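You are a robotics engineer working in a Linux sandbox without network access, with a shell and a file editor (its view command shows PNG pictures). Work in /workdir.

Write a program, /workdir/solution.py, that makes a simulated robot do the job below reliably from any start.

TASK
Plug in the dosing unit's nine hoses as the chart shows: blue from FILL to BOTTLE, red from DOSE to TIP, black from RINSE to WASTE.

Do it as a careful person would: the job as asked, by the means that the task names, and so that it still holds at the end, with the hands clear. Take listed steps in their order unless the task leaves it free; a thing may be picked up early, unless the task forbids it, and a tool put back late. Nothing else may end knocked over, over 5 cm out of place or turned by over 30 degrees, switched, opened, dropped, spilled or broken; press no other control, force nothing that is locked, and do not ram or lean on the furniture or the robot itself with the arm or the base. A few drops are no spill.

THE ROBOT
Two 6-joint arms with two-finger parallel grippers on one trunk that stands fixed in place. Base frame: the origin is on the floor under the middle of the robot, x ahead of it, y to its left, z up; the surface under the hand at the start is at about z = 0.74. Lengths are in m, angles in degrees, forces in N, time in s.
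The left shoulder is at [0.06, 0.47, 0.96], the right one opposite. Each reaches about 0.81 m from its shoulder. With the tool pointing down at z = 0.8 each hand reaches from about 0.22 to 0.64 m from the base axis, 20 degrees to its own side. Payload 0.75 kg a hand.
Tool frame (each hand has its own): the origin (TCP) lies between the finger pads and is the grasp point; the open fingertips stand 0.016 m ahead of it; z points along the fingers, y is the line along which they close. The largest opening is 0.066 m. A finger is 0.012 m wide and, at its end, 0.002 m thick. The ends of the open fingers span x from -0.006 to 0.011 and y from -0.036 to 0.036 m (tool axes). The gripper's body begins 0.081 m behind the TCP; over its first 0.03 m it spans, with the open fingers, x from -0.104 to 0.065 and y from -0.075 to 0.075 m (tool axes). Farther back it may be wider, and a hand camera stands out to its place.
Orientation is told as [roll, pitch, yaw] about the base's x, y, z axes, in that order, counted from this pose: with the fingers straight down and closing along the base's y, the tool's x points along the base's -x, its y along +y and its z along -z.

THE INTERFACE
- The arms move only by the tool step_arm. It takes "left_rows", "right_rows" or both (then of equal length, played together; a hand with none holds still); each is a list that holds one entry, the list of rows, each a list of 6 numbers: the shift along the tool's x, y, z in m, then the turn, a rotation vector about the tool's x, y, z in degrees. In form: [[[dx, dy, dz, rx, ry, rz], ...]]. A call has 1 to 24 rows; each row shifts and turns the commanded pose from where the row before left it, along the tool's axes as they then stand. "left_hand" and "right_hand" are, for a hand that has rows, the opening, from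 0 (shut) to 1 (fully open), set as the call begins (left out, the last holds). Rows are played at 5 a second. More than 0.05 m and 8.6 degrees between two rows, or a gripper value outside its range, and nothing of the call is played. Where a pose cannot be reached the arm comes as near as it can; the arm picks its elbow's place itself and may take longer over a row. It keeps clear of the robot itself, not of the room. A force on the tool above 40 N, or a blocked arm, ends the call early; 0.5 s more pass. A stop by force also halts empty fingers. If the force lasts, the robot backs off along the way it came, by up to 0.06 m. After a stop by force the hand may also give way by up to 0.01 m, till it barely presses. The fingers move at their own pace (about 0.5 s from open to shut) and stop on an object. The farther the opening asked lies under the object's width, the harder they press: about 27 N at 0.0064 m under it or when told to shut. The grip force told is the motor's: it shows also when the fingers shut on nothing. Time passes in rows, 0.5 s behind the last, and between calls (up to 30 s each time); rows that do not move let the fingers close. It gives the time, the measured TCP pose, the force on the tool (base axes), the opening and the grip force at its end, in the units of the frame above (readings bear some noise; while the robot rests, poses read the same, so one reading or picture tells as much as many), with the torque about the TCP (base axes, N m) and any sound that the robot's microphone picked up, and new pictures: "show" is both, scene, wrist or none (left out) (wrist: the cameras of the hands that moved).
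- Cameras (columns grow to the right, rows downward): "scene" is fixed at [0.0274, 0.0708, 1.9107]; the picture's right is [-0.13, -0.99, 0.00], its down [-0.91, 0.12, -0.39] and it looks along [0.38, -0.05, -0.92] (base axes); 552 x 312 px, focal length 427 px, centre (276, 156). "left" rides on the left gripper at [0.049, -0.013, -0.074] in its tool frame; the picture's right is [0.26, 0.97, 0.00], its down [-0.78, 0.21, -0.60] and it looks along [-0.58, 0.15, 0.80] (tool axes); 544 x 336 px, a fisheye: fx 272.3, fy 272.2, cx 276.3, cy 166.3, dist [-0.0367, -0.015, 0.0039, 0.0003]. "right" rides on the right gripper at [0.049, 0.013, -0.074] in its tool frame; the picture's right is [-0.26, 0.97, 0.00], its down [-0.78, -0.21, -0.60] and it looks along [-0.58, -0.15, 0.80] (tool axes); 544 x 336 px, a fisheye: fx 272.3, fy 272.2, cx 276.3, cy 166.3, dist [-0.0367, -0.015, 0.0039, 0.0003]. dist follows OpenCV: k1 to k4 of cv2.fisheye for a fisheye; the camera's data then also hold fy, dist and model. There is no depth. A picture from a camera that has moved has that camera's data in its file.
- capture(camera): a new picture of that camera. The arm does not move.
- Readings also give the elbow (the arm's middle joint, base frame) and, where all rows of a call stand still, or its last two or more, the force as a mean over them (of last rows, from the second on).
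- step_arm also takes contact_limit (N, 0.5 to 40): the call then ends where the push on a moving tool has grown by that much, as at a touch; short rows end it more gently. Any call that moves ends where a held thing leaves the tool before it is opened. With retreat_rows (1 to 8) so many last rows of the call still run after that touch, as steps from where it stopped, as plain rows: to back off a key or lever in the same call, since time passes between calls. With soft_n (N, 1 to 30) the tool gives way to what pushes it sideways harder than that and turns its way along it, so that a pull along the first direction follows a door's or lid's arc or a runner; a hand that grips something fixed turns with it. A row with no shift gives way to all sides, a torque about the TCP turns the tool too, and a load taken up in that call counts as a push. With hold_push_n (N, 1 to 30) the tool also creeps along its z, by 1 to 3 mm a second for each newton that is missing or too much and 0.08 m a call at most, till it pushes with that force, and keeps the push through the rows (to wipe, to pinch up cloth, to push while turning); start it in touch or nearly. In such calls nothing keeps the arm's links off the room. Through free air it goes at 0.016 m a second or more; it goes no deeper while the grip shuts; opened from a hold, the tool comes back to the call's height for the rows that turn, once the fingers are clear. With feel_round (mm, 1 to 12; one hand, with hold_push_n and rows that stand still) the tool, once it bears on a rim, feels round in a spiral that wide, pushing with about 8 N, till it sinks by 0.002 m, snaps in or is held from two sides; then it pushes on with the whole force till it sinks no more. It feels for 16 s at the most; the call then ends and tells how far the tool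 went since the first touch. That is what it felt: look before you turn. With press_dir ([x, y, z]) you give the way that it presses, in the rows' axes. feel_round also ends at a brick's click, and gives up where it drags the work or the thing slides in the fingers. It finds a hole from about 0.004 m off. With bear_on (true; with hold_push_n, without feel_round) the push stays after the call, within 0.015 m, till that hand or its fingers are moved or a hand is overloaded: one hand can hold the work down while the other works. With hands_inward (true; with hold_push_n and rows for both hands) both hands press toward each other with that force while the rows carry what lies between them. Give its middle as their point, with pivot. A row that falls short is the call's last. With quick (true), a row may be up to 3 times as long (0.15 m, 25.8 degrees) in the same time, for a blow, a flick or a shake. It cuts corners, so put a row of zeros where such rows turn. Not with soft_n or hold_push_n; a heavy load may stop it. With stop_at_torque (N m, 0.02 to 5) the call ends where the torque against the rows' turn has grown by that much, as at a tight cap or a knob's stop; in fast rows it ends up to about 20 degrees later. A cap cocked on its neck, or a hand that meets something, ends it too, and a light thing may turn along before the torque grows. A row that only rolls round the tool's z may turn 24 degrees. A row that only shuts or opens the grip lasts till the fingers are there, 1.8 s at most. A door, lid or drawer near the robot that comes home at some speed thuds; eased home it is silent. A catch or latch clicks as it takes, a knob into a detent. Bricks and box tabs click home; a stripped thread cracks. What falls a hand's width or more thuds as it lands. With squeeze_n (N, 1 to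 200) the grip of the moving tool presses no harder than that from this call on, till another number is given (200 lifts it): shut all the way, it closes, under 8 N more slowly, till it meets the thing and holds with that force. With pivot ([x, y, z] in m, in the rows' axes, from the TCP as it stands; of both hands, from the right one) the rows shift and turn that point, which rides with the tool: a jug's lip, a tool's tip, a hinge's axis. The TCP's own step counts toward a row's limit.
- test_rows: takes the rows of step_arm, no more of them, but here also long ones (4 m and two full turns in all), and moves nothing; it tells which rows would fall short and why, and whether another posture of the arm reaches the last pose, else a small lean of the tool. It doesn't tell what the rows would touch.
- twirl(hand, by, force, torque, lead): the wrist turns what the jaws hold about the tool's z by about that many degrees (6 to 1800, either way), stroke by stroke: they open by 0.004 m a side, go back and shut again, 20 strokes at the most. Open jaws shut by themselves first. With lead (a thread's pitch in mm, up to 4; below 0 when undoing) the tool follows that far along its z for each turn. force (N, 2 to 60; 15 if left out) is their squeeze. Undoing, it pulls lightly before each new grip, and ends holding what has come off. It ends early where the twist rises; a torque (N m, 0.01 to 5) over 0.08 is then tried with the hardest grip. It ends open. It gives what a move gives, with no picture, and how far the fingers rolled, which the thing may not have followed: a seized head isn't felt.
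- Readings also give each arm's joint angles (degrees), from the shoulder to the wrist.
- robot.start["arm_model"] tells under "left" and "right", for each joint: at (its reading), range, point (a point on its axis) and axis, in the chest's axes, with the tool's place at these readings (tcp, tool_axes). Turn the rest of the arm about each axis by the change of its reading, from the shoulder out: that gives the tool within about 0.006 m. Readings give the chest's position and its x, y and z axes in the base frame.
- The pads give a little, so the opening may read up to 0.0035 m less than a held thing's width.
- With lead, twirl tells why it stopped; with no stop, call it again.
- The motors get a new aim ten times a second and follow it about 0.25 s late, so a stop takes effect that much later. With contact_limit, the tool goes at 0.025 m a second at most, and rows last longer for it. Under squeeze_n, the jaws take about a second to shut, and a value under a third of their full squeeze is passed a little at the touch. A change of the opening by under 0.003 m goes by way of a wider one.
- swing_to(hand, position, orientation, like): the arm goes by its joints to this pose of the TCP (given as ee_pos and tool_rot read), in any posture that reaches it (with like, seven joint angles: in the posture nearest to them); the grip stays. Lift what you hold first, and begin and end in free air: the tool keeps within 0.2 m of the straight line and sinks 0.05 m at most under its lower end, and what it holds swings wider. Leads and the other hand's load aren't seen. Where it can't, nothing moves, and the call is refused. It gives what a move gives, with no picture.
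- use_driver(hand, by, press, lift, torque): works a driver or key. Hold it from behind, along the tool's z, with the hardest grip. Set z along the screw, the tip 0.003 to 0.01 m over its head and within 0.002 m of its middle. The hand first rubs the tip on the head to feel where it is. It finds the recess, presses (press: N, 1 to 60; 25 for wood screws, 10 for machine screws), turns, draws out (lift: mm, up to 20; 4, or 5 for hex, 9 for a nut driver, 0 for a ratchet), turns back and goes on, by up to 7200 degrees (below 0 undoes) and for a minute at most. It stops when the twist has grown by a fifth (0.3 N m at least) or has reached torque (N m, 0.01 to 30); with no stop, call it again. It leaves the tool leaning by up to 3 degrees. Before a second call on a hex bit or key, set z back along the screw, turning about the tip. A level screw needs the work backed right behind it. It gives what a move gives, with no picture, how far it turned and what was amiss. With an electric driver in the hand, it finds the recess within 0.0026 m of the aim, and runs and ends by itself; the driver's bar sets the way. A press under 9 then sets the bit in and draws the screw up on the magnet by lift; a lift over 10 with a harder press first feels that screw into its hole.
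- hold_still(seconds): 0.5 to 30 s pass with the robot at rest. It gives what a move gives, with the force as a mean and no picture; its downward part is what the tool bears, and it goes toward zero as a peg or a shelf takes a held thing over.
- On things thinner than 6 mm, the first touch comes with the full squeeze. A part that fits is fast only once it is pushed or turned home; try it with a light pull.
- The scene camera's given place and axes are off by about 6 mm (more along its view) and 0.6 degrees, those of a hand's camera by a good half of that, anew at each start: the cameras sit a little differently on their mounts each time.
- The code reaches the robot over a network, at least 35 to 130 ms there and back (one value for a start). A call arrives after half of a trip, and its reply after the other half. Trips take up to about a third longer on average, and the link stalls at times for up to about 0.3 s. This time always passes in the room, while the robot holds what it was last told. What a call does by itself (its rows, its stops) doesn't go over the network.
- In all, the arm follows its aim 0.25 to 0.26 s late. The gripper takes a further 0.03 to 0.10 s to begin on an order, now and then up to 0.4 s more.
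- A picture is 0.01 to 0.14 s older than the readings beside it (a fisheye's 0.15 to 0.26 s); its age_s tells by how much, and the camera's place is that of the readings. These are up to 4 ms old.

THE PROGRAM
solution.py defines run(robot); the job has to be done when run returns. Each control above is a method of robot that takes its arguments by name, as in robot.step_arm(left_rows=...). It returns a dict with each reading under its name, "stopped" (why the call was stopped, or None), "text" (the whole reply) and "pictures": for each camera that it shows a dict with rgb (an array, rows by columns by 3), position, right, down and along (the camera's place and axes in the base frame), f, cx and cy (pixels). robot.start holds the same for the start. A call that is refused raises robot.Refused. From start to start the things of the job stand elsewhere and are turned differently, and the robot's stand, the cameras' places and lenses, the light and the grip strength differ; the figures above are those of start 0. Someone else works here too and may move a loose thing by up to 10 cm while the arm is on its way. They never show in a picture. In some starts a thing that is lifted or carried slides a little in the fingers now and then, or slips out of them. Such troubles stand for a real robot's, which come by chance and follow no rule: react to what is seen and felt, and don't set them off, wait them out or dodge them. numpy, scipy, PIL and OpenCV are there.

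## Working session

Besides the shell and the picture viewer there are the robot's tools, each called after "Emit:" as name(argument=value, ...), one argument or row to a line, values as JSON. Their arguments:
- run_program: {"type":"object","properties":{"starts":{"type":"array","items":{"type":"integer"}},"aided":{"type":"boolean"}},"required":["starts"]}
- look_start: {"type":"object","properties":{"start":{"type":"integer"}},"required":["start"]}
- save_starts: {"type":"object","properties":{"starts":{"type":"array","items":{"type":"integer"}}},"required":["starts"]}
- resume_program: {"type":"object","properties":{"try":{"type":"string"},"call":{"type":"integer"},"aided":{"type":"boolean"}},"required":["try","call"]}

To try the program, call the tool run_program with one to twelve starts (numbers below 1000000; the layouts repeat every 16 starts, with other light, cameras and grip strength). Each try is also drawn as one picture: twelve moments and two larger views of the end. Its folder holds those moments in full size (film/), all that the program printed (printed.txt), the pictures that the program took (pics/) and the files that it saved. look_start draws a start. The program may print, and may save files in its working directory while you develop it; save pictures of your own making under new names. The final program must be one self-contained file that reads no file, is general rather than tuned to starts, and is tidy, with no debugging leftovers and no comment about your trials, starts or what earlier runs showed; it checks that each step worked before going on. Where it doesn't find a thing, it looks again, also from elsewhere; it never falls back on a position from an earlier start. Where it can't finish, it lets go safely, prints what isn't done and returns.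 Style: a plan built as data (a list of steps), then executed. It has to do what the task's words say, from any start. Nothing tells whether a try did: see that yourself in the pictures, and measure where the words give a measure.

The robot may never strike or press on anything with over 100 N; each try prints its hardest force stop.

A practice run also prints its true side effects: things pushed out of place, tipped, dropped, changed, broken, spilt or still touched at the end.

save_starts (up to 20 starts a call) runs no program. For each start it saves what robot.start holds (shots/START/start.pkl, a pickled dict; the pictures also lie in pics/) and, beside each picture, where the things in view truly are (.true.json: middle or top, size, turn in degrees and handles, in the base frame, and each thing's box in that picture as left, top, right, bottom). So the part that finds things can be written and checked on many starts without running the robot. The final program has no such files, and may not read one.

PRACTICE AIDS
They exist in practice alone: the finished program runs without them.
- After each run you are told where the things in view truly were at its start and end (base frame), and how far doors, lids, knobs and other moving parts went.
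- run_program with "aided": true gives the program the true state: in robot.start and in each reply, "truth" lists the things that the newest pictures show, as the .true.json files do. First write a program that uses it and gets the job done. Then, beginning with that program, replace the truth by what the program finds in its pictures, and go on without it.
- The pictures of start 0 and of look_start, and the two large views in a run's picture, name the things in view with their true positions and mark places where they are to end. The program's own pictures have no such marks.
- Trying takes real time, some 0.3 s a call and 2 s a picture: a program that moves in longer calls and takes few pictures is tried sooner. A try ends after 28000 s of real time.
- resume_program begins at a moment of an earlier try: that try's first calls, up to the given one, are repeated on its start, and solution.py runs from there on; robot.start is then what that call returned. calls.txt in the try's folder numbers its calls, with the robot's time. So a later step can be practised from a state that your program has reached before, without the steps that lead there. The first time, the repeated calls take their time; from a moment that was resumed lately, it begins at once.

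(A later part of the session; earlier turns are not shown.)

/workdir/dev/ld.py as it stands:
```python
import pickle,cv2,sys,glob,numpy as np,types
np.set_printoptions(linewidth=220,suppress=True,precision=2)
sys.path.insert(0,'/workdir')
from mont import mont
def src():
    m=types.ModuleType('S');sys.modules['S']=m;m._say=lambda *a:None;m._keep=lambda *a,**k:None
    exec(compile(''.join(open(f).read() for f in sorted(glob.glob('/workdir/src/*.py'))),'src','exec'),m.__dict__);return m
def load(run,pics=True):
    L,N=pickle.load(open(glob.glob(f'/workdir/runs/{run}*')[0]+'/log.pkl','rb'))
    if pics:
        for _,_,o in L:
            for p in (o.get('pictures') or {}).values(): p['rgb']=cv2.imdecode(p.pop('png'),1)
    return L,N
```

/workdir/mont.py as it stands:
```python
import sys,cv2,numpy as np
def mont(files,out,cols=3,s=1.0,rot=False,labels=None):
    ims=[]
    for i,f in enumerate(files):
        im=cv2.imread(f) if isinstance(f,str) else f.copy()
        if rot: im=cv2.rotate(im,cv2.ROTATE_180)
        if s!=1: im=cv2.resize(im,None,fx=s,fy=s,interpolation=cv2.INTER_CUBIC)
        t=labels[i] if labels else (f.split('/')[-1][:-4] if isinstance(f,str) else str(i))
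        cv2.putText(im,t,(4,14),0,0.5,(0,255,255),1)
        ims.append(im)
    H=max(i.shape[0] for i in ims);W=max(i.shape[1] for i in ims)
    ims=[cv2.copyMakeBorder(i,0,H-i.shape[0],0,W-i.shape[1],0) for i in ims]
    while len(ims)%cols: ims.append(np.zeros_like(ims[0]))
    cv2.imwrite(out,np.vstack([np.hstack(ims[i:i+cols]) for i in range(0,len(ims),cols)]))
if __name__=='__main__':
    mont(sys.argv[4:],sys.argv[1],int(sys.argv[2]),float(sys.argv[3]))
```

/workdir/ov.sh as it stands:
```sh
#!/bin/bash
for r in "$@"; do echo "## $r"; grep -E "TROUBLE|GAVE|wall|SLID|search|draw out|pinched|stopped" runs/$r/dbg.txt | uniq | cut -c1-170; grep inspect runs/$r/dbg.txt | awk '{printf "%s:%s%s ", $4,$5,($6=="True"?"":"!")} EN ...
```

View /workdir/v/a.png

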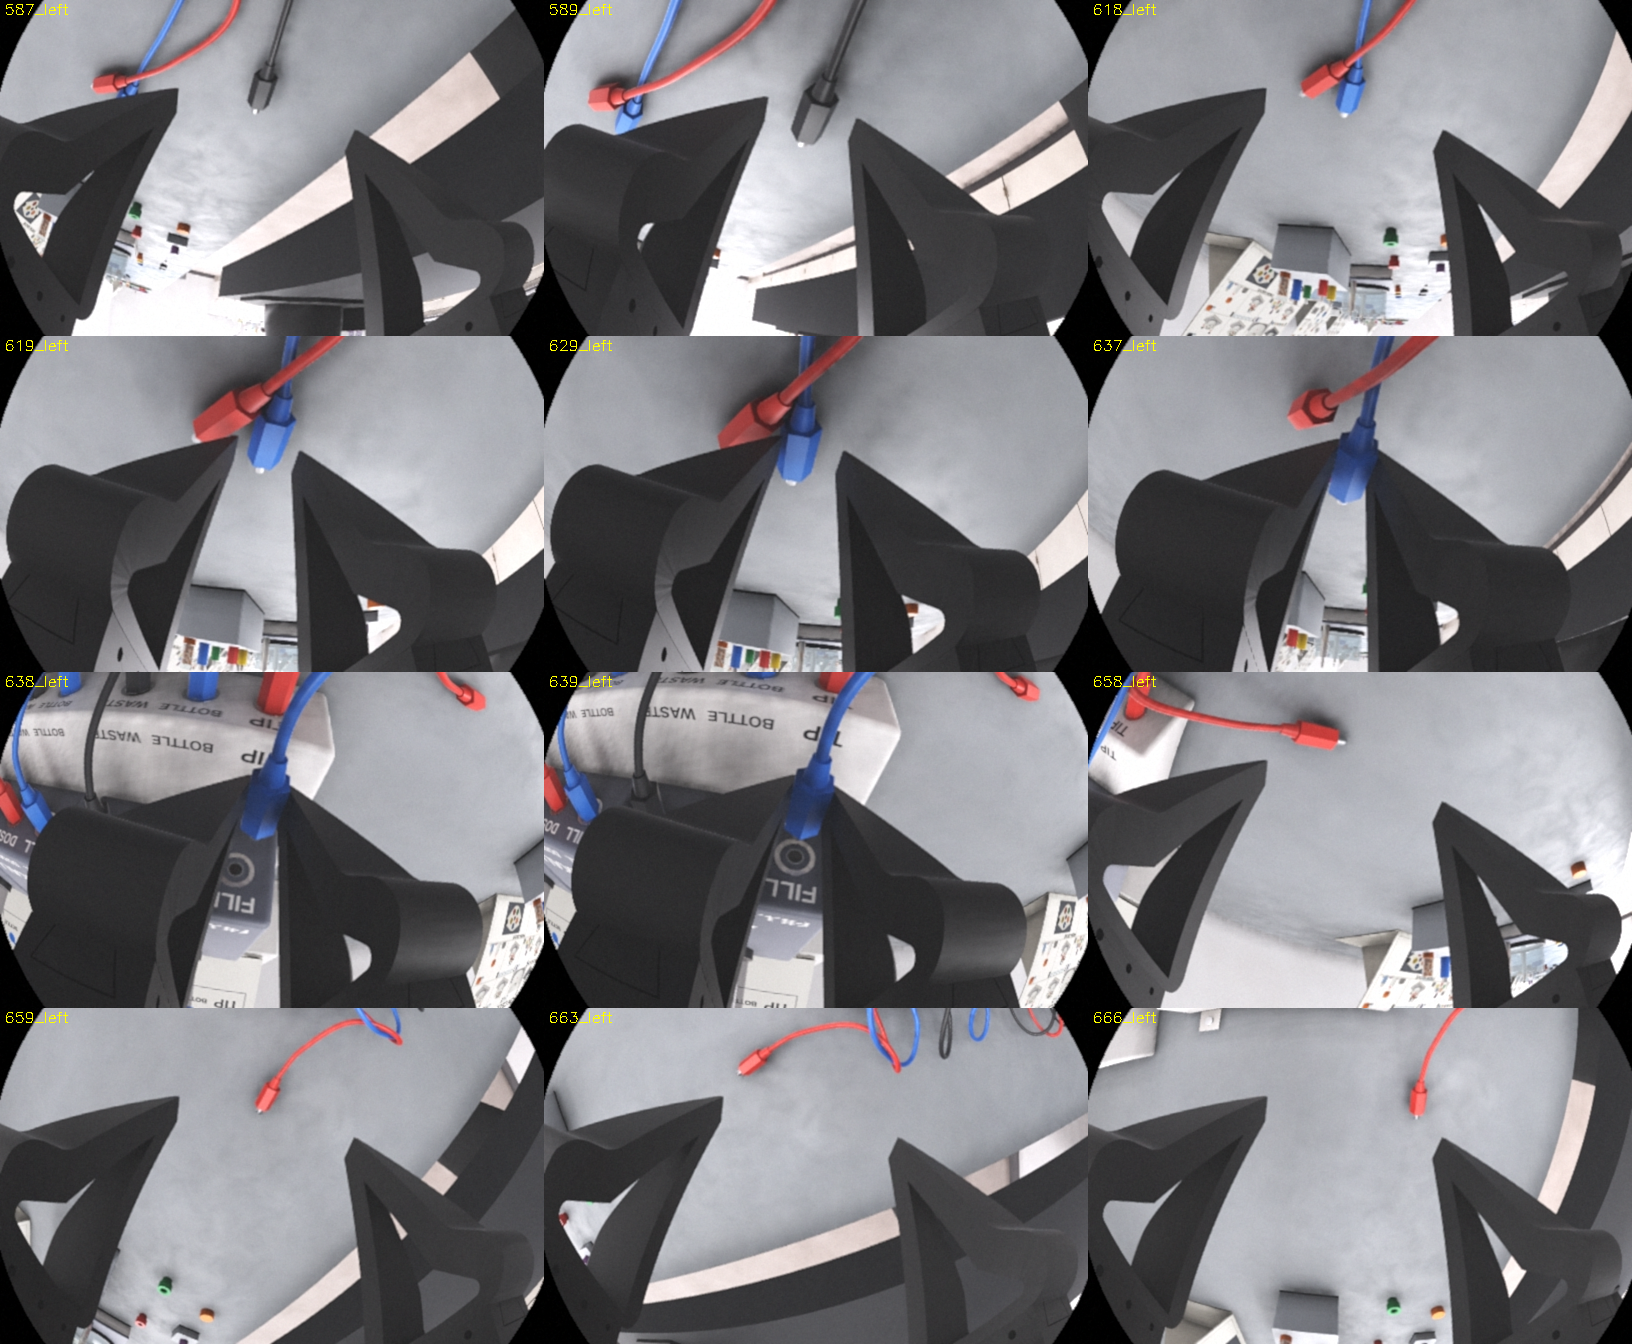

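View /workdir/v/b.png

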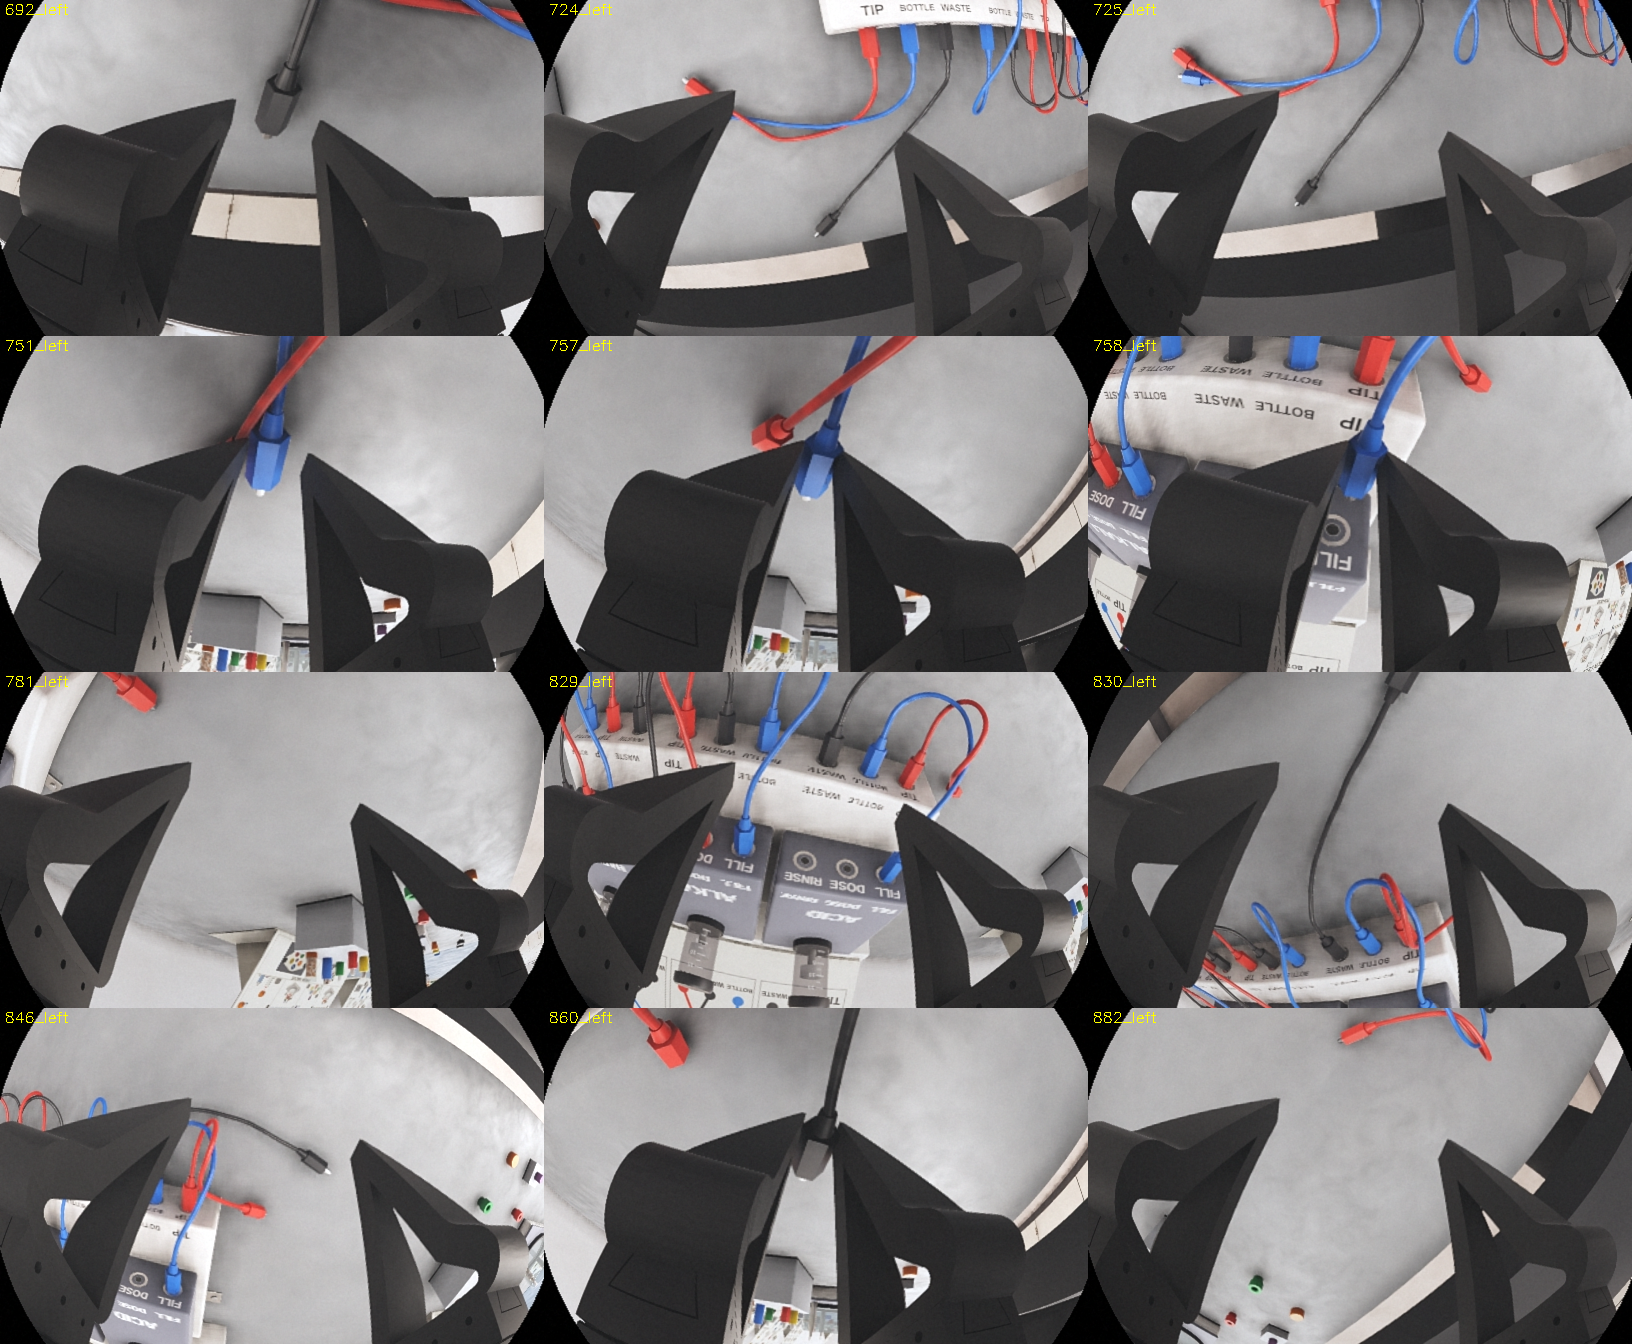

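```bash
cd /workdir; sed -n '1,8p;655,660p' runs/040_start410001/calls.txt | cut -c1-400; cat runs/040_start410001/pics/658_left.json; cat dev/mkres.py; cat dev/mkx.sh; cat dev/state.py; cat dev/mk.sh
```

```text
1 1.0 s swing_to
2 2.2 s swing_to
3 6.8 s step_arm
4 9.7 s step_arm
5 12.9 s step_arm
6 16.9 s step_arm
7 19.8 s step_arm
8 22.8 s step_arm
655 1224.3 s step_arm
656 1229.6 s step_arm
657 1235.5 s step_arm
658 1240.1 s step_arm
659 1245.1 s step_arm
660 1250.8 s step_arm
{"position": [0.3022, 0.1444, 0.8797], "right": [-0.7284, 0.6802, -0.0822], "down": [0.3329, 0.4561, 0.8253], "along": [0.5988, 0.5738, -0.5587], "f": 272.3, "cx": 276.3, "cy": 166.3, "fy": 272.2, "dist": [-0.0367, -0.015, 0.0039, 0.0003], "model": "fisheye", "age_s": 0.162}"""mkres.py OUT RUN:CALL[:nsteps] ... -> experiment that continues from logged moments (picked by the start's time)"""
import sys,re,glob,pickle,base64,zlib;sys.path.insert(0,'/workdir/dev')
from ld import *
states={}
for arg in sys.argv[2:]:
    run,call,*rest=arg.split(':'); call=int(call)
    L,N=load(run,False); st=dict(L[0][2]); st['pictures']={k:{a:b for a,b in p.items() if a!='png'} for k,p in st['pictures'].items()}
    st={k:v for k,v in st.items() if k!='text'}
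    dbg=open(glob.glob(f'/workdir/runs/{run}*')[0]+'/dbg.txt').read()
    plan=eval(re.search(r'plan (\[.*?\)\]) \[',dbg)[1])
    arms={}
    for side in ('left','right'):
        c,k=[(c,k) for kind,c,k in N if kind=='look' and k['side']==side and (c<=call or side=='right' and c<40)][-1]
        lead=[k for kind,cc,k in N if kind=='lead' and cc==c][-1]
        arms[side]=dict(reply={a:b for a,b in L[c][2].items() if a not in('pictures','text')},q=lead['q'],tool=k['tool'],pose=k['pose'])
    seated=[k['socket'] for kind,c,k in N if kind=='home' and c<=call]
    states[round(L[call][2]['time'],1)]=dict(start=st,arms=arms,plan=plan,seated=seated,n=int(rest[0]) if rest else 1,name=arg)
blob=base64.b64encode(zlib.compress(pickle.dumps(states))).decode()
open(sys.argv[1],'w').write('''

import pickle, base64, zlib
_STATES = pickle.loads(zlib.decompress(base64.b64decode("%s")))
def run(robot):
    now = robot.start
    st = _STATES[min(_STATES, key=lambda t: abs(t - now["time"]))]
    _say("resumed", st["name"], now["time"])
    robot.start = st["start"]
    job = Job(robot)
    for hand in job.hands:
        arm, a = hand.arm, st["arms"][hand.arm.side]
        arm.note(a["reply"]); arm.offsets = a["q"] - arm.reading
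        job.calibration.unit = arm.pose() @ inverse(a["tool"]); arm.mount = inverse(a["tool"]) @ a["pose"]
        arm.note(now); arm.aim = arm.reading; arm.synced = False
    plan = st["plan"]
    for m in range(3):
        job.chart[m] = {c: tuple(next(s %% 3 for s, col, _ in plan if col == c and s %% 9 // 3 == m and (s > 8) == up) for up in (False, True)) for c in COLOURS}
    job.hand_for = lambda m, c: job.hands[next(h for s, col, h in plan if col == c and s // 3 == m) == "r"]
    steps = job.plan()
    order = [s for s, _, _ in plan]; steps.sort(key=lambda s: order.index(s.socket))
    job.partners = {a: b for step in steps for a, b in ((step.socket, step.partner), (step.partner, step.socket))}
    job.seated = {s.socket: s.colour for s in steps if s.socket in st["seated"]}
    todo = [s for s in steps if s.socket not in job.seated][:st["n"]]
    job.busy = todo[0].hand
    job.busy.resync()
    for last in (False, True):
        for step in todo:
            if step.socket not in job.seated:
                job.attempt(step, last)
    job.inspect()
    print("left:", [str(s) for s in todo if s.socket not in job.seated])
''' % blob)
#!/bin/bash
cd /workdir; cat src/*.py $1 dev/harness.py > solution.py; echo "_STEPS = 99" >> solution.py; python3 -m py_compile solution.py
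from ld import *
import re
def job_at(S,run,upto,side):
    """A Job with the bench replayed up to a call."""
    L,N=load(run)
    class R: start=L[0][2]
    job=S.Job(R); dbg=open(glob.glob(f'/workdir/runs/{run}*')[0]+'/dbg.txt').read()
    hand=job.hands[side=='right']
    last=[(c,k) for kind,c,k in N if kind=='look' and c<=upto and k['side']==side][-1]
    lead=[(c,k) for kind,c,k in N if kind=='lead' and c==last[0]][-1][1]
    hand.arm.note(L[last[0]][2]); hand.arm.offsets=lead['q']-hand.arm.reading
    job.calibration.unit=hand.arm.pose()@np.linalg.inv(last[1]['tool'])
    hand.arm.mount=np.linalg.inv(last[1]['tool'])@last[1]['pose']
    for kind,c,k in N:
        if kind=='look' and c<=upto: job.bench.update(S.Camera(dict(L[c][2]['pictures'][k['side']]),k['pose']),k['tool'],0.066,k['seated'])
    return job,hand,L,N
#!/bin/bash
cd /workdir; cat src/*.py dev/harness.py > solution.py; echo "_STEPS = ${1:-99}" >> solution.py; python3 -m py_compile solution.py
```

```bash
cd /workdir; cat src/b_arm.py src/c_calibration.py
```

```text
# ---------------------------------------------------------------- the arms

JOINTS = [0, 1, 3, 4, 5, 6]
LIMITS = np.array([[-170, 170], [-98, 66], [16, 172], [-170, 170], [13, 120], [-171, 171]]) * DEG
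FULL_GAP = 0.066
ROW_SHIFT, ROW_TURN, CALL_ROWS = 0.034, 7 * DEG, 24
# Averaging a path over one swing of a hanging hose (in rows) leaves the hose at rest.
SMOOTHING = np.array([0.8, 1, 1, 1, 0.8]) / 4.6


class Arm:
    """One arm. Its joint angles are the true ones: the readings plus the calibrated offsets."""

    def __init__(self, robot, side):
        self.robot, self.side = robot, side
        self.sign = 1 if side == "left" else -1
        self.senses = np.array([-self.sign, 1, 1, -self.sign, 1, -self.sign])
        model = robot.start["arm_model"][side]
        points, angles = np.array(model["point"]), np.radians(model["at"])[JOINTS] * self.senses
        upper = points[3] - points[1]
        self.shoulder = points[1] + robot.start["chest position"]
        self.upper, self.fore = norm(upper), norm(points[5] - points[3])
        self.hand = norm(np.array(model["tcp"]) - points[5])
        self.crank = np.arctan2(upper @ [np.cos(angles[0]), np.sin(angles[0]), 0], upper[2]) - angles[1]
        self.offsets = np.zeros(6)
        self.note(robot.start)
        picture = robot.start["pictures"][side]
        seen = frame(picture["position"])
        seen[:3, :3] = Rotation.from_matrix(np.array([picture[k] for k in ("right", "down", "along")]).T).as_matrix()
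        self.mount = inverse(self.pose()) @ seen
        self.aim, self.synced = self.reading, False
        # How far the aim must lead each joint while it turns down (row 0) and up (row 1).
        self.lead = np.array([[-0.15, -1.5, -0.7, 0, 0, 0], [0.15, -0.25, 0.05, 0, 0, 0]]) * DEG
        self.way = np.zeros(6, int)
        self.sounds = []

    def note(self, reply):
        self.reply = reply
        told = frame(reply[self.side + "_ee_pos"])
        told[:3, :3] = Rotation.from_euler("xyz", reply[self.side + "_tool_rot"], degrees=True).as_matrix()
        near = np.radians(reply[self.side + "_joint angles"])[JOINTS] * self.senses
        exact = self.solve(told @ frame(turn=np.pi * Y))
        self.reading = near if exact is None or np.abs(exact - near).max() > 2 * DEG else exact
        self.gap = reply[self.side + "_finger_gap"]
        self.force = np.array(reply[self.side + "_ft_force"])

    @property
    def joints(self):
        return self.reading + self.offsets

    def links(self, q):
        """Elbow, wrist and the forearm's frame."""
        base = frame(self.shoulder, q[0] * Z)
        elbow = carried(base @ frame(turn=(q[1] + self.crank) * Y), self.upper * Z)
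        forearm = frame(elbow, q[0] * Z) @ frame(turn=(q[1] + q[2]) * Y) @ frame(self.fore * Z)
        return elbow, forearm[:3, 3], forearm

    def pose(self, q=None):
        q = self.joints if q is None else q
        wrist = frame(turn=q[3] * Z) @ frame(turn=q[4] * Y) @ frame(self.hand * Z, q[5] * Z)
        return self.links(q)[2] @ wrist

    def jacobian(self, q, point=(0, 0, 0)):
        """How a point of the tool moves with each joint."""
        place = carried(self.pose(q), point)
        return np.array([carried(self.pose(q + 1e-6 * unit), point) - place for unit in np.eye(6)]).T / 1e-6

    def solve(self, pose):
        """The joint angles for a pose, elbow up and wrist bent down; None if it is too far."""
        reach = carried(pose, -self.hand * Z) - self.shoulder
        cosine = (reach @ reach - self.upper ** 2 - self.fore ** 2) / (2 * self.upper * self.fore)
        if abs(cosine) > 1:
            return None
        bend = np.arccos(cosine)
        inner = np.arctan2(self.fore * np.sin(bend), self.upper + self.fore * cosine)
        lift = np.arctan2(np.hypot(*reach[:2]), reach[2]) - inner - self.crank
        q = np.array([np.arctan2(reach[1], reach[0]), lift, bend + self.crank, 0, 0, 0])
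        rest = self.links(q)[2][:3, :3].T @ pose[:3, :3]
        q[3:] = (np.arctan2(rest[1, 2], rest[0, 2]), np.arccos(rest[2, 2].clip(-1, 1)),
                 np.arctan2(rest[2, 1], -rest[2, 0]))
        return q

    def margin(self, pose):
        """How far the joints stay from their limits in a pose; negative if it can't be taken."""
        q = self.solve(pose)
        if q is None:
            return -np.pi
        spare = np.minimum(q - self.offsets - LIMITS[:, 0], LIMITS[:, 1] - q + self.offsets)
        return min(spare.min(), (q[2] - self.crank - 14 * DEG) / 2)

    def reaches(self, pose):
        return self.margin(pose) >= 0

    def path(self, poses):
        """Joint angles along straight lines through the poses; the wrist's joints turn evenly."""
        path = [self.joints]
        for pose in poses:
            start, end = path[-1], self.solve(pose)
            if self.margin(pose) < -4 * DEG:
                raise Trouble("a pose is out of reach")
            first, last = self.pose(start)[:3, 3], pose[:3, 3]
            count = int(max(norm(last - first) / 0.012, np.abs(end - start).max() / (4 * DEG))) + 1
            for share in np.arange(1, count) / count:
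                q = start + share * (end - start)
                slope = self.jacobian(q)[:, :3]
                for _ in range(3):
                    miss = first + share * (last - first) - self.pose(q)[:3, 3]
                    q[:3] += np.linalg.solve(slope.T @ slope + 2e-4 * np.eye(3), slope.T @ miss)
                    q[2] = max(q[2], self.crank + 10 * DEG)
                path.append(q)
            path.append(end)

    def move(self, *poses, pace=1.0, gap=None, look=False):
        """Goes through the poses in free air; gives a picture from the end if asked."""
        path = self.path(poses)
        places = [self.pose(q) for q in path]
        steps = np.array([difference(a, b) for a, b in zip(places, places[1:])])
        cost = np.max([norm(steps[:, :3]) / (ROW_SHIFT * pace), norm(steps[:, 3:]) / ROW_TURN,
                       np.abs(np.diff(path, axis=0)).max(1) / (10 * DEG)], 0)
        clock = np.r_[0, np.cumsum(cost + 1e-9)]
        calls = int(clock[-1] / (CALL_ROWS - len(SMOOTHING) - 1)) + 1
        for call in range(calls):
            times = clock[-1] / calls * (call + np.linspace(0, 1, int(clock[-1] / calls) + 2))
            if len(times) > 3:
                times = np.convolve(np.pad(times, len(SMOOTHING) - 1, "edge"), SMOOTHING, "valid")
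            rows = np.array([np.interp(times[1:], clock, column) for column in path.T]).T
            self.follow(rows, gap, look and call == calls - 1)
        return self.camera() if look else None

    def follow(self, rows, gap, look):
        """Plays joint angles, leading each joint by what its friction needs, and learns that lead."""
        lead, way, last = self.aim - self.reading, self.way.copy(), self.joints
        aims, columns = [], np.arange(6)
        driven = np.zeros(6, bool)
        for q in rows:
            wanted = (q > last).astype(int)
            turning = np.abs(q - last) > np.where(wanted == way, 0.01, 0.12) * DEG
            way, last = np.where(turning, wanted, way), np.where(turning, q, last)
            driven |= turning
            lead = np.where(turning, self.lead[way, columns], lead)
            aims.append(last - self.offsets + lead)
        self.play(aims + aims[-1:] * 2 * look, gap, look)
        _keep('lead', side=self.side, q=self.joints, lag=self.aim - self.reading, way=way, driven=driven, miss=rows[-1] - self.joints)
        change = np.where(driven, self.aim - self.reading - self.lead[way, columns], 0)
        self.lead[way, columns] += change
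        self.lead[1 - way, columns] += change * np.where(columns > 2, 1, 0.5 * (way == self.way))
        self.lead[1 - way, columns] += np.maximum(self.lead[0] - self.lead[1], 0) * (1 - 2 * way)
        self.way = way

    def play(self, aims, gap=None, look=False):
        """Sends aims (joint angles as they are read) as rows."""
        rows, last = [], self.pose(self.aim)
        for aim in aims:
            pose = self.pose(aim)
            step = difference(last, pose)
            count = int(max(norm(step[:3]) / 0.049, norm(step[3:]) / (8.5 * DEG))) + 1
            for left in range(count, 0, -1):
                step = difference(last, pose) / left
                rows.append([*map(float, step[:3]), *map(float, step[3:] / DEG)])
                last = last @ frame(step[:3], step[3:])
        self.aim = aims[-1]
        for first in range(0, len(rows), CALL_ROWS):
            order = {self.side + "_rows": [rows[first:first + CALL_ROWS]]}
            if gap is not None:
                order[self.side + "_hand"] = gap / FULL_GAP
            if look and first + CALL_ROWS >= len(rows):
                order["show"] = "wrist"
            self.call(self.robot.step_arm, **order)

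    def call(self, control, **order):
        try:
            self.note(control(**order))
        except self.robot.Refused as refusal:
            self.aim, self.synced = self.reading, False
            raise Trouble(f"the {self.side} arm refused: {refusal}") from refusal
        self.sounds += [line for line in self.reply["text"].splitlines() if line.startswith("heard")]
        if self.reply["stopped"] or "out of reach" in self.reply["text"]:
            self.aim, self.synced = self.reading, False
            raise Trouble(f"the {self.side} arm stopped: {self.reply['stopped'] or 'out of reach'}")

    def heard(self, sound):
        """How often a sound has come during this arm's calls."""
        return sum(line.count(sound) for line in self.sounds)

    def swing(self, pose):
        """Goes to a pose in free air by the joints, which also makes the aim known exactly."""
        aim = self.solve(pose) - self.offsets
        told = self.pose(aim)
        angles = Rotation.from_matrix((told @ frame(turn=np.pi * Y))[:3, :3]).as_euler("xyz", degrees=True)
        self.call(self.robot.swing_to, hand=self.side, position=told[:3, 3].tolist(),
                  orientation=angles.tolist(), like=np.insert(aim * self.senses / DEG, 2, 0).tolist())
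        self.aim, self.synced = aim, True

    def grip(self, gap, look=False):
        self.play([self.aim] * 3, gap, look)
        return self.camera() if look else None

    def camera(self):
        """The hand camera's picture at the present pose, in the base frame."""
        pictures = self.reply.get("pictures") or {}
        if self.side not in pictures:
            pictures = self.robot.capture(camera=self.side)["pictures"]
        return Camera(dict(pictures[self.side]), self.pose() @ self.mount)


# ---------------------------------------------------------------- calibration

# Straight pieces of the open fingers' outline as the right camera sees it (tool frame, mm).
FINGER_EDGES = np.array([[[-0.7, 32.3, 12.1], [-16.8, 36.4, -43.9]], [[-1.0, 32.4, 14.0], [2.9, 32.2, 14.0]],
                         [[9.4, 34.8, 13.2], [16.1, 48.7, -19.9]], [[-2.7, -33.3, 12.7], [-19.0, -36.4, -43.4]],
                         [[-1.2, -32.2, 14.3], [2.7, -31.8, 14.3]], [[9.0, -35.7, 13.2], [16.1, -48.9, -20.1]]]) / 1000
MOUNT_SPREAD = np.array([0.004] * 3 + [0.3 * DEG] * 3)
AROUND = np.array([[0, np.cos(a), np.sin(a)] for a in np.arange(32) * np.pi / 16])


def fit_mount(arm, picture):
    """Where the hand camera sits, from the open fingers' outline: pose and whitening matrix, or None."""
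    grey = picture["rgb"].mean(2, dtype=np.float32) / 100
    nominal = Camera(dict(picture, grey=grey), arm.mount)
    edges = FINGER_EDGES * [1, -arm.sign, 1]
    shares = [np.linspace(0, 1, count)[:, None] for count in (20, 8, 14) * 2]
    points = np.vstack([a + share * (b - a) for (a, b), share in zip(edges, shares)])
    tangents = np.vstack([0 * share + b - a for (a, b), share in zip(edges, shares)])
    core = np.c_[np.full(len(points), 0.002), 0.04 * np.sign(points[:, 1]), np.full(len(points), -0.012)]
    _, normals = nominal.edge_normals(points, tangents, direction(points - core))
    span = np.arange(-0.012, 0.0121, 0.001)
    shifts = np.stack(np.meshgrid(span, span, span), -1).reshape(-1, 3)
    rise = (sample(nominal.slopes("grey", 2.0), nominal.project(points - shifts[:, None])) * normals).sum(-1)
    change = np.r_[shifts[np.tanh(rise / 0.08).sum(1).argmax()] @ arm.mount[:3, :3], 0, 0, 0]
    for reach in (5, 3, 2):
        pixels, normals = nominal.nudged(change).edge_normals(points, tangents, direction(points - core))
        offsets, strength = peak(-fall_profiles(grey, pixels, normals, reach))
        good, found = strength > 0.06, pixels + normals * offsets[:, None] / 2

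        def misses(x):
            off = ((nominal.nudged(x).project(points) - found) * normals).sum(1)
            return np.r_[off[good] / 0.6, x / MOUNT_SPREAD / 2]

        fit = least_squares(misses, change, loss="soft_l1", x_scale=MOUNT_SPREAD)
        change = fit.x
    if (np.abs(fit.fun[:-6]) < 1.5).sum() < 0.6 * len(points):
        return None
    return nominal.nudged(change).pose, whitening(fit.jac, 0.0003, 0.05 * DEG)


def whitening(jacobian, shift, turn):
    """The matrix that weighs a pose's error by a fit's own spread plus a least spread."""
    spread = np.linalg.inv(jacobian.T @ jacobian) + np.diag([shift ** 2] * 3 + [turn ** 2] * 3)
    return np.linalg.cholesky(np.linalg.inv(spread)).T


def ring_match(camera, points, step, upper):
    """How much each point of a raster on the unit's face looks like an empty socket."""
    radius = norm(grid(np.zeros(3), Y, Z, 0.0105, 0.0105, step / 4))
    ring, hole = np.abs(radius - RING) < 0.001, radius < 0.0033
    pattern = (ring - 0.4 * hole if upper else -0.5 * ring - hole).astype(np.float32)
    blur = 0.9 * norm(points.mean((0, 1)) - camera.eye) / camera.focal[0] / (step / 4)
    pattern = cv2.GaussianBlur(pattern, (0, 0), blur)[len(radius) // 2 % 4::4, len(radius) // 2 % 4::4]
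    match = cv2.matchTemplate(camera.sample("light", points), pattern, cv2.TM_CCOEFF_NORMED)
    return np.pad(match, len(pattern) // 2) * camera.shows(camera.project(points), 8)


def find_unit(camera):
    """The unit's rough pose from the row of lower sockets, or None."""
    best, row = (0.0, None), SOCKETS[:9, 1]
    for distance in (0.36, 0.43, 0.52):
        points = grid([distance, camera.eye[1], TABLE + SOCKET_HEIGHT], Y, Z, 0.36, 0.11, 0.001)
        match = ring_match(camera, points, 0.001, False)
        spots = maxima(match, 9, 0.55)[:30]
        if len(spots) < 6:
            continue
        places = camera.on_level(camera.project([points[at] for at in spots]), TABLE + SOCKET_HEIGHT)
        for a, b in np.argwhere(places[:, None, 1] > places[:, 1] + 0.1):
            span = places[a] - places[b]
            for i, j in np.argwhere(np.abs((row[:, None] - row) / norm(span) - 1) < 0.2):
                expected = places[b] + span * ((row - row[j]) / (row[i] - row[j]))[:, None]
                hits = np.exp(-(norm(expected[:, None] - places) / 0.008) ** 2)
                score = (hits * [match[at] for at in spots]).max(1).sum()
                if score > best[0] and hits.max(1).sum() > 6.5 and abs(span[0]) < 0.6 * span[1]:
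                    best = score, frame(expected[4], np.arctan2(-span[0], span[1]) * Z)
    return best[1]


def ring_edges(camera, sockets, reach):
    """Points on the printed rings: on the model, in the picture, and the normals there."""
    step = 0.0002
    radii = RING + np.arange(-round(reach / step) - 10, round(reach / step) + 11) * step
    middles = np.repeat(SOCKETS[sockets], len(AROUND), 0)
    outward = np.tile(AROUND, (len(sockets), 1))
    values = camera.sample("light", middles[:, None] + outward[:, None] * radii[:, None])
    values = ndimage.gaussian_filter1d(values, 1.5, axis=1) * np.where(middles[:, 2:] > 0, 1, -1)
    inner, outer = values[:, 10:-10] - values[:, :-20], values[:, 10:-10] - values[:, 20:]
    offsets, strength = peak(inner + outer)
    at = (np.arange(len(middles)), (inner + outer).argmax(1))
    found = middles + outward * (RING + offsets * step)[:, None]
    pixels, normals = camera.edge_normals(found, np.cross(outward, X), outward)
    scale = ((camera.project(found + 0.001 * outward) - pixels) * normals).sum(1)
    good = (np.minimum(inner[at], outer[at]) > np.maximum(0.05, 0.31 * strength)) & (strength > 0)
    good = (good & (scale > 0.6) & camera.shows(pixels)).reshape(len(sockets), -1)
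    good = (good & (good.sum(1, keepdims=True) >= 10)).ravel()
    return (middles + RING * outward)[good], pixels[good], normals[good]


def track_rings(camera, sockets, windows, spread):
    """Refines a camera's pose in the unit's frame on these empty sockets: the fit, or None."""
    change, spread = np.zeros(6), np.repeat(spread, 3)
    sockets = [k for k in sockets if camera.shows(camera.project(SOCKETS[k]), 8)]
    for window in windows:
        moved, pairs = camera.nudged(change), []
        for k in sockets:
            points = grid(SOCKETS[k], Y, Z, window + 0.011, window + 0.011, 0.0005)
            match = ring_match(moved, points, 0.0005, k > 8)
            if match.max() > 0.55:
                pairs.append((SOCKETS[k], moved.project(points[np.unravel_index(match.argmax(), match.shape)])))
        if not pairs:
            return None
        points, pixels = map(np.array, zip(*pairs))
        change = least_squares(lambda x: np.r_[(camera.nudged(x).project(points) - pixels).ravel(), x / spread],
                               change, loss="cauchy", f_scale=2, x_scale=spread).x
    for reach in (0.002, 0.001):
        points, pixels, normals = ring_edges(camera.nudged(change), sockets, reach) if sockets else ([],) * 3
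        if len(points) < 14:
            return None
        fit = least_squares(
            lambda x: np.r_[((camera.nudged(x).project(points) - pixels) * normals).sum(1) / 0.4, x / spread],
            change, loss="soft_l1", x_scale=spread)
        change = fit.x
    return fit if np.median(np.abs(fit.fun[:-6])) < 0.9 else None


def read_chart(camera, module):
    """The columns of one module's lower and upper sockets for each colour, or None if unclear."""
    dots = CHART[[3 * module + column + 9 * row for row in (0, 1) for column in range(3)]]
    across, up = lattice(0.018, 0.018, step=0.002).T
    places = dots + (across[:, None] * Y + up[:, None] * direction(CHART[9] - CHART[0]))[:, None]
    if not camera.shows(camera.project(dots), 8).all():
        return None
    blue, red, light = (camera.sample(name, places) for name in ("blue", "red", "light"))
    paper = np.percentile(light, 70)
    blue, red = ((tint - np.median(tint)) * 230 / np.exp(paper) for tint in (blue, red))
    marks = np.array([blue, red, (paper - light) / 0.6 - 2 * np.maximum(blue, red).clip(0)])
    score, lower, upper = max((marks[range(3), :, lower].clip(None, marks[range(3), :, np.add(upper, 3)]).min(0).max(),
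                               lower, upper) for lower in permutations(range(3)) for upper in permutations(range(3)))
    _keep("chart", module=module, score=score, lower=lower, upper=upper)
    return dict(zip(COLOURS, zip(lower, upper))) if score > 0.4 else None


class Calibration:
    """Finds the joints' offsets, the cameras' mounts and the unit's pose from sightings of rings."""

    def __init__(self, arms):
        self.arms, self.unit, self.sightings = arms, None, []
        self.mounts = {arm: (arm.mount, np.diag(1 / MOUNT_SPREAD)) for arm in arms}

    def add(self, arm, camera, fit):
        pose = camera.nudged(fit.x).pose
        self.sightings.append((arm, arm.reading, pose, whitening(fit.jac, 0.0004, 0.1 * DEG)))

    def unpack(self, x):
        parts = {arm: (part[:6], self.mounts[arm][0] @ frame(part[6:9], part[9:]))
                 for arm, part in zip(self.arms, x[4:].reshape(-1, 12))}
        return frame(x[:3], x[3] * Z), parts

    def misses(self, x):
        unit, parts = self.unpack(x)
        misses = [[(x[2] - TABLE - SOCKET_HEIGHT) / 0.002]]
        for arm, part in zip(self.arms, x[4:].reshape(-1, 12)):
            misses += [part[:6] / (2 * DEG), self.mounts[arm][1] @ part[6:]]
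        for arm, reading, seen, weight in self.sightings:
            offsets, mount = parts[arm]
            miss = weight @ difference(unit @ seen, arm.pose(reading + offsets) @ mount)
            misses.append(miss / (1 + miss @ miss / 25) ** 0.25)
        return np.concatenate(misses)

    def update(self):
        x = np.r_[self.unit[:3, 3], heading(self.unit)]
        for arm in self.arms:
            x = np.r_[x, arm.offsets, difference(self.mounts[arm][0], arm.mount)]
        self.unit, parts = self.unpack(least_squares(self.misses, x, x_scale=0.01, ftol=1e-4, max_nfev=20).x)
        for arm, (offsets, mount) in parts.items():
            arm.offsets, arm.mount = offsets, mount
```

```bash
cd /workdir; dev/mk.sh
```

```text
(no output)
```

Emit:
run_program(
  starts=[410001,510012],
)

```text
start 410001: the program ran to its end; ended at 1059 s after 651 calls; force stops 0; side effects: none; picture: runs/041_start410001/film.png
truly, at the start (base frame, m): blue hose middle [0.352, 0.137, 0.743]; blue hose plug middle [0.233, 0.118, 0.746], turned 174.0 degrees; blue hose plug middle [0.471, 0.155, 0.746], turned -152.0 degrees; blue hose middle [0.495, -0.36, 0.743]; blue hose plug middle [0.378, -0.334, 0.746], turned 153.0 degrees; blue hose plug middle [0.613, -0.386, 0.746], turned -173.0 degrees; blue hose middle [0.49, 0.367, 0.743]; blue hose plug middle [0.371, 0.35, 0.746], turned 173.0 degrees; blue hose plug middle [0.609, 0.382, 0.746], turned -153.0 degrees; red hose middle [0.437, -0.487, 0.743]; red hose plug middle [0.317, -0.489, 0.746], turned 174.0 degrees; red hose plug middle [0.558, -0.485, 0.746], turned -168.0 degrees; red hose middle [0.367, 0.28, 0.743]; red hose plug middle [0.247, 0.288, 0.746], turned 170.0 degrees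; red hose plug middle [0.487, 0.273, 0.746], turned -173.0 degrees; red hose middle [0.405, -0.303, 0.743]
truly, at the end (base frame, m): blue hose middle [0.38, 0.069, 0.795]; blue hose plug middle [0.468, 0.075, 0.832], turned 90.0 degrees; blue hose plug middle [0.413, 0.041, 0.775], turned 87.0 degrees; blue hose middle [0.384, -0.198, 0.813]; blue hose plug middle [0.413, -0.225, 0.776], turned -78.0 degrees; blue hose plug middle [0.468, -0.157, 0.832], turned 89.0 degrees; blue hose middle [0.384, -0.027, 0.793]; blue hose plug middle [0.413, -0.041, 0.775], turned 106.0 degrees; blue hose plug middle [0.468, -0.041, 0.832], turned -90.0 degrees; red hose middle [0.383, -0.106, 0.802]; red hose plug middle [0.468, -0.075, 0.831], turned -93.0 degrees; red hose plug middle [0.413, -0.109, 0.775], turned 61.0 degrees; red hose middle [0.383, 0.072, 0.804]; red hose plug middle [0.413, 0.075, 0.776], turned 171.0 degrees; red hose plug middle [0.468, 0.041, 0.832], turned -90.0 degrees; red hose middle [0.38, -0.203, 0.795]
All nine hoses are plugged in.

start 510012: the program ran to its end; ended at 1063 s after 660 calls; force stops 0; side effects: none; picture: runs/041_start510012/film.png
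truly, at the start (base frame, m): blue hose middle [0.51, 0.188, 0.744]; blue hose plug middle [0.399, 0.141, 0.747], turned -156.0 degrees; blue hose plug middle [0.623, 0.231, 0.746], turned -71.0 degrees; blue hose middle [0.47, -0.384, 0.743]; blue hose plug middle [0.351, -0.367, 0.746], turned 157.0 degrees; blue hose plug middle [0.589, -0.402, 0.746], turned -169.0 degrees; blue hose middle [0.494, 0.275, 0.743]; blue hose plug middle [0.374, 0.271, 0.746], turned 145.0 degrees; blue hose plug middle [0.614, 0.279, 0.746], turned -153.0 degrees; red hose middle [0.381, -0.509, 0.743]; red hose plug middle [0.261, -0.513, 0.746], turned 176.0 degrees; red hose plug middle [0.501, -0.505, 0.746], turned -167.0 degrees; red hose middle [0.426, 0.264, 0.744]; red hose plug middle [0.306, 0.252, 0.746], turned -90.0 degrees; red hose plug middle [0.546, 0.275, 0.75], turned 87.0 degrees; red hose middle [0.415, -0.264, 0.743]
truly, at the end (base frame, m): blue hose middle [0.382, -0.03, 0.793]; blue hose plug middle [0.468, -0.041, 0.831], turned 93.0 degrees; blue hose plug middle [0.413, -0.041, 0.776], turned -80.0 degrees; blue hose middle [0.381, -0.196, 0.804]; blue hose plug middle [0.413, -0.225, 0.776], turned 129.0 degrees; blue hose plug middle [0.468, -0.157, 0.832], turned 88.0 degrees; blue hose middle [0.381, 0.073, 0.797]; blue hose plug middle [0.413, 0.041, 0.776], turned -161.0 degrees; blue hose plug middle [0.468, 0.075, 0.831], turned -86.0 degrees; red hose middle [0.381, -0.206, 0.805]; red hose plug middle [0.468, -0.191, 0.832], turned -91.0 degrees; red hose plug middle [0.413, -0.191, 0.776], turned -4.0 degrees; red hose middle [0.385, 0.074, 0.806]; red hose plug middle [0.413, 0.075, 0.776], turned -150.0 degrees; red hose plug middle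 [0.468, 0.041, 0.832], turned -88.0 degrees; red hose middle [0.382, -0.104, 0.802]
All nine hoses are plugged in.
```

```bash
cd /workdir; cat dev/ld.py; cat t26.py; ./ov.sh 041_start410001 041_start510012 2>&1 | tail -20
```

```text
import pickle,cv2,sys,glob,numpy as np,types
np.set_printoptions(linewidth=220,suppress=True,precision=2)
sys.path.insert(0,'/workdir')
from mont import mont
def src():
    m=types.ModuleType('S');sys.modules['S']=m;m._say=lambda *a:None;m._keep=lambda *a,**k:None
    exec(compile(''.join(open(f).read() for f in sorted(glob.glob('/workdir/src/*.py'))),'src','exec'),m.__dict__);return m
def load(run,pics=True):
    L,N=pickle.load(open(glob.glob(f'/workdir/runs/{run}*')[0]+'/log.pkl','rb'))
    if pics:
        for _,_,o in L:
            for p in (o.get('pictures') or {}).values(): p['rgb']=cv2.imdecode(p.pop('png'),1)
    return L,N
import sys,time;sys.path.insert(0,'dev')
from ld import *
S=src()
def drawbench(b,path=None):
    im=np.dstack([b.maps['blue'],b.maps['black']*0.8,b.maps['red']])*200+40*b.seen['black'][...,None];im=np.uint8(im.clip(0,255)).copy()
    for p in b.plugs:
        a,c=np.int32(b.cells(S.carried(p.pose,[[0,0,0],[.03,0,0]])));cv2.arrowedLine(im,tuple(map(int,a)),tuple(map(int,c)),(255,255,255),1)
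    im=np.ascontiguousarray(im[::-1,::-1])
    for p in b.plugs:
        a=np.int32(b.cells(p.place));cv2.putText(im,'%d'%(p.score*100),(im.shape[1]-int(a[0])+5,im.shape[0]-int(a[1])),0,.4,(0,255,255))
    return im
if __name__=='__main__':
    ims=[];lab=[]
    for arg in sys.argv[1:]:
        run,*upto=arg.split(':');upto=list(map(int,upto))
        L,N=load(run);b=S.Bench();t=time.time()
        for kind,c,k in N:
            if kind=='look':
                while upto and c>upto[0]: ims.append(drawbench(b));lab.append(f'{run} {upto.pop(0)}')
                if not upto: break
                b.update(S.Camera(dict(L[c][2]['pictures'][k['side']]),k['pose']),k['tool'],0.066,k['seated'])
        if upto: ims.append(drawbench(b));lab.append(f'{run} end')
        print(time.time()-t)
    mont(ims,'v/a.png',2,1,labels=lab)
[79 189.7]   held [ 0.8  -0.12 10.17] off [-1.75 -0.12  0.68 -0.22 -5.13  0.35] scores 0.31 0.39 SLID 11.4
[166 319.2] search
[181 351.4]   held [-2.54  0.02 14.65] off [-0.14  0.08  1.14  8.71 -4.86  0.34] scores 0.17 0.25 SLID 12.8
[352 596.5] search
[367 622.5]   held [ 0.91 -0.01  9.75] off [-1.89 -0.01  2.05  1.37 -0.31 -0.28] scores 0.27 0.32 SLID 11.4
[490 804.7]   held [-7.07  0.09 12.15] off [ 6.26  0.09  4.38 -0.54 -1.73  0.17] scores -0.05 0.36 SLID 11.4
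[544 888.6] search
[651 1059.2] wall 2002.11 cpu 55.1
0:0.33 1:0.25 2:0.46 9:0.16 10:0.3 11:0.53 3:0.13 4:0.44 5:0.0 12:0.13 13:0.21 14:0.57 6:0.42 7:0.24 8:0.12 15:0.16 16:0.25 17:0.59 
## 041_start510012
[64 148.9] search
[172 324.9] search
[320 544.3]   held [-1.3   0.16 13.45] off [ 1.27  0.16 -1.12 -0.95 -2.9   0.09] scores 0.37 0.42 SLID 12.9
[343 580.3] search
[493 799.3]   held [-3.78 -0.13 14.14] off [ 2.09 -0.13 -0.96  0.17 -3.63 -0.34] scores 0.4 0.46 SLID 12.9
[551 891.9] search
[568 931.9]   held [-4.81 -0.1  12.11] off [ 1.81 -0.1  -0.18  0.72 -5.72  0.01] scores 0.29 0.4 SLID 11.3
[589 957.1] search
[660 1063.3] wall 1993.74 cpu 58.1
0:0.39 1:0.25 2:0.42 9:0.24 10:0.35 11:0.55 3:0.27 4:0.44 5:0.09 12:0.1 13:0.34 14:0.59 6:0.45 7:0.18 8:0.3 15:0.22 16:0.14 17:0.59 
```

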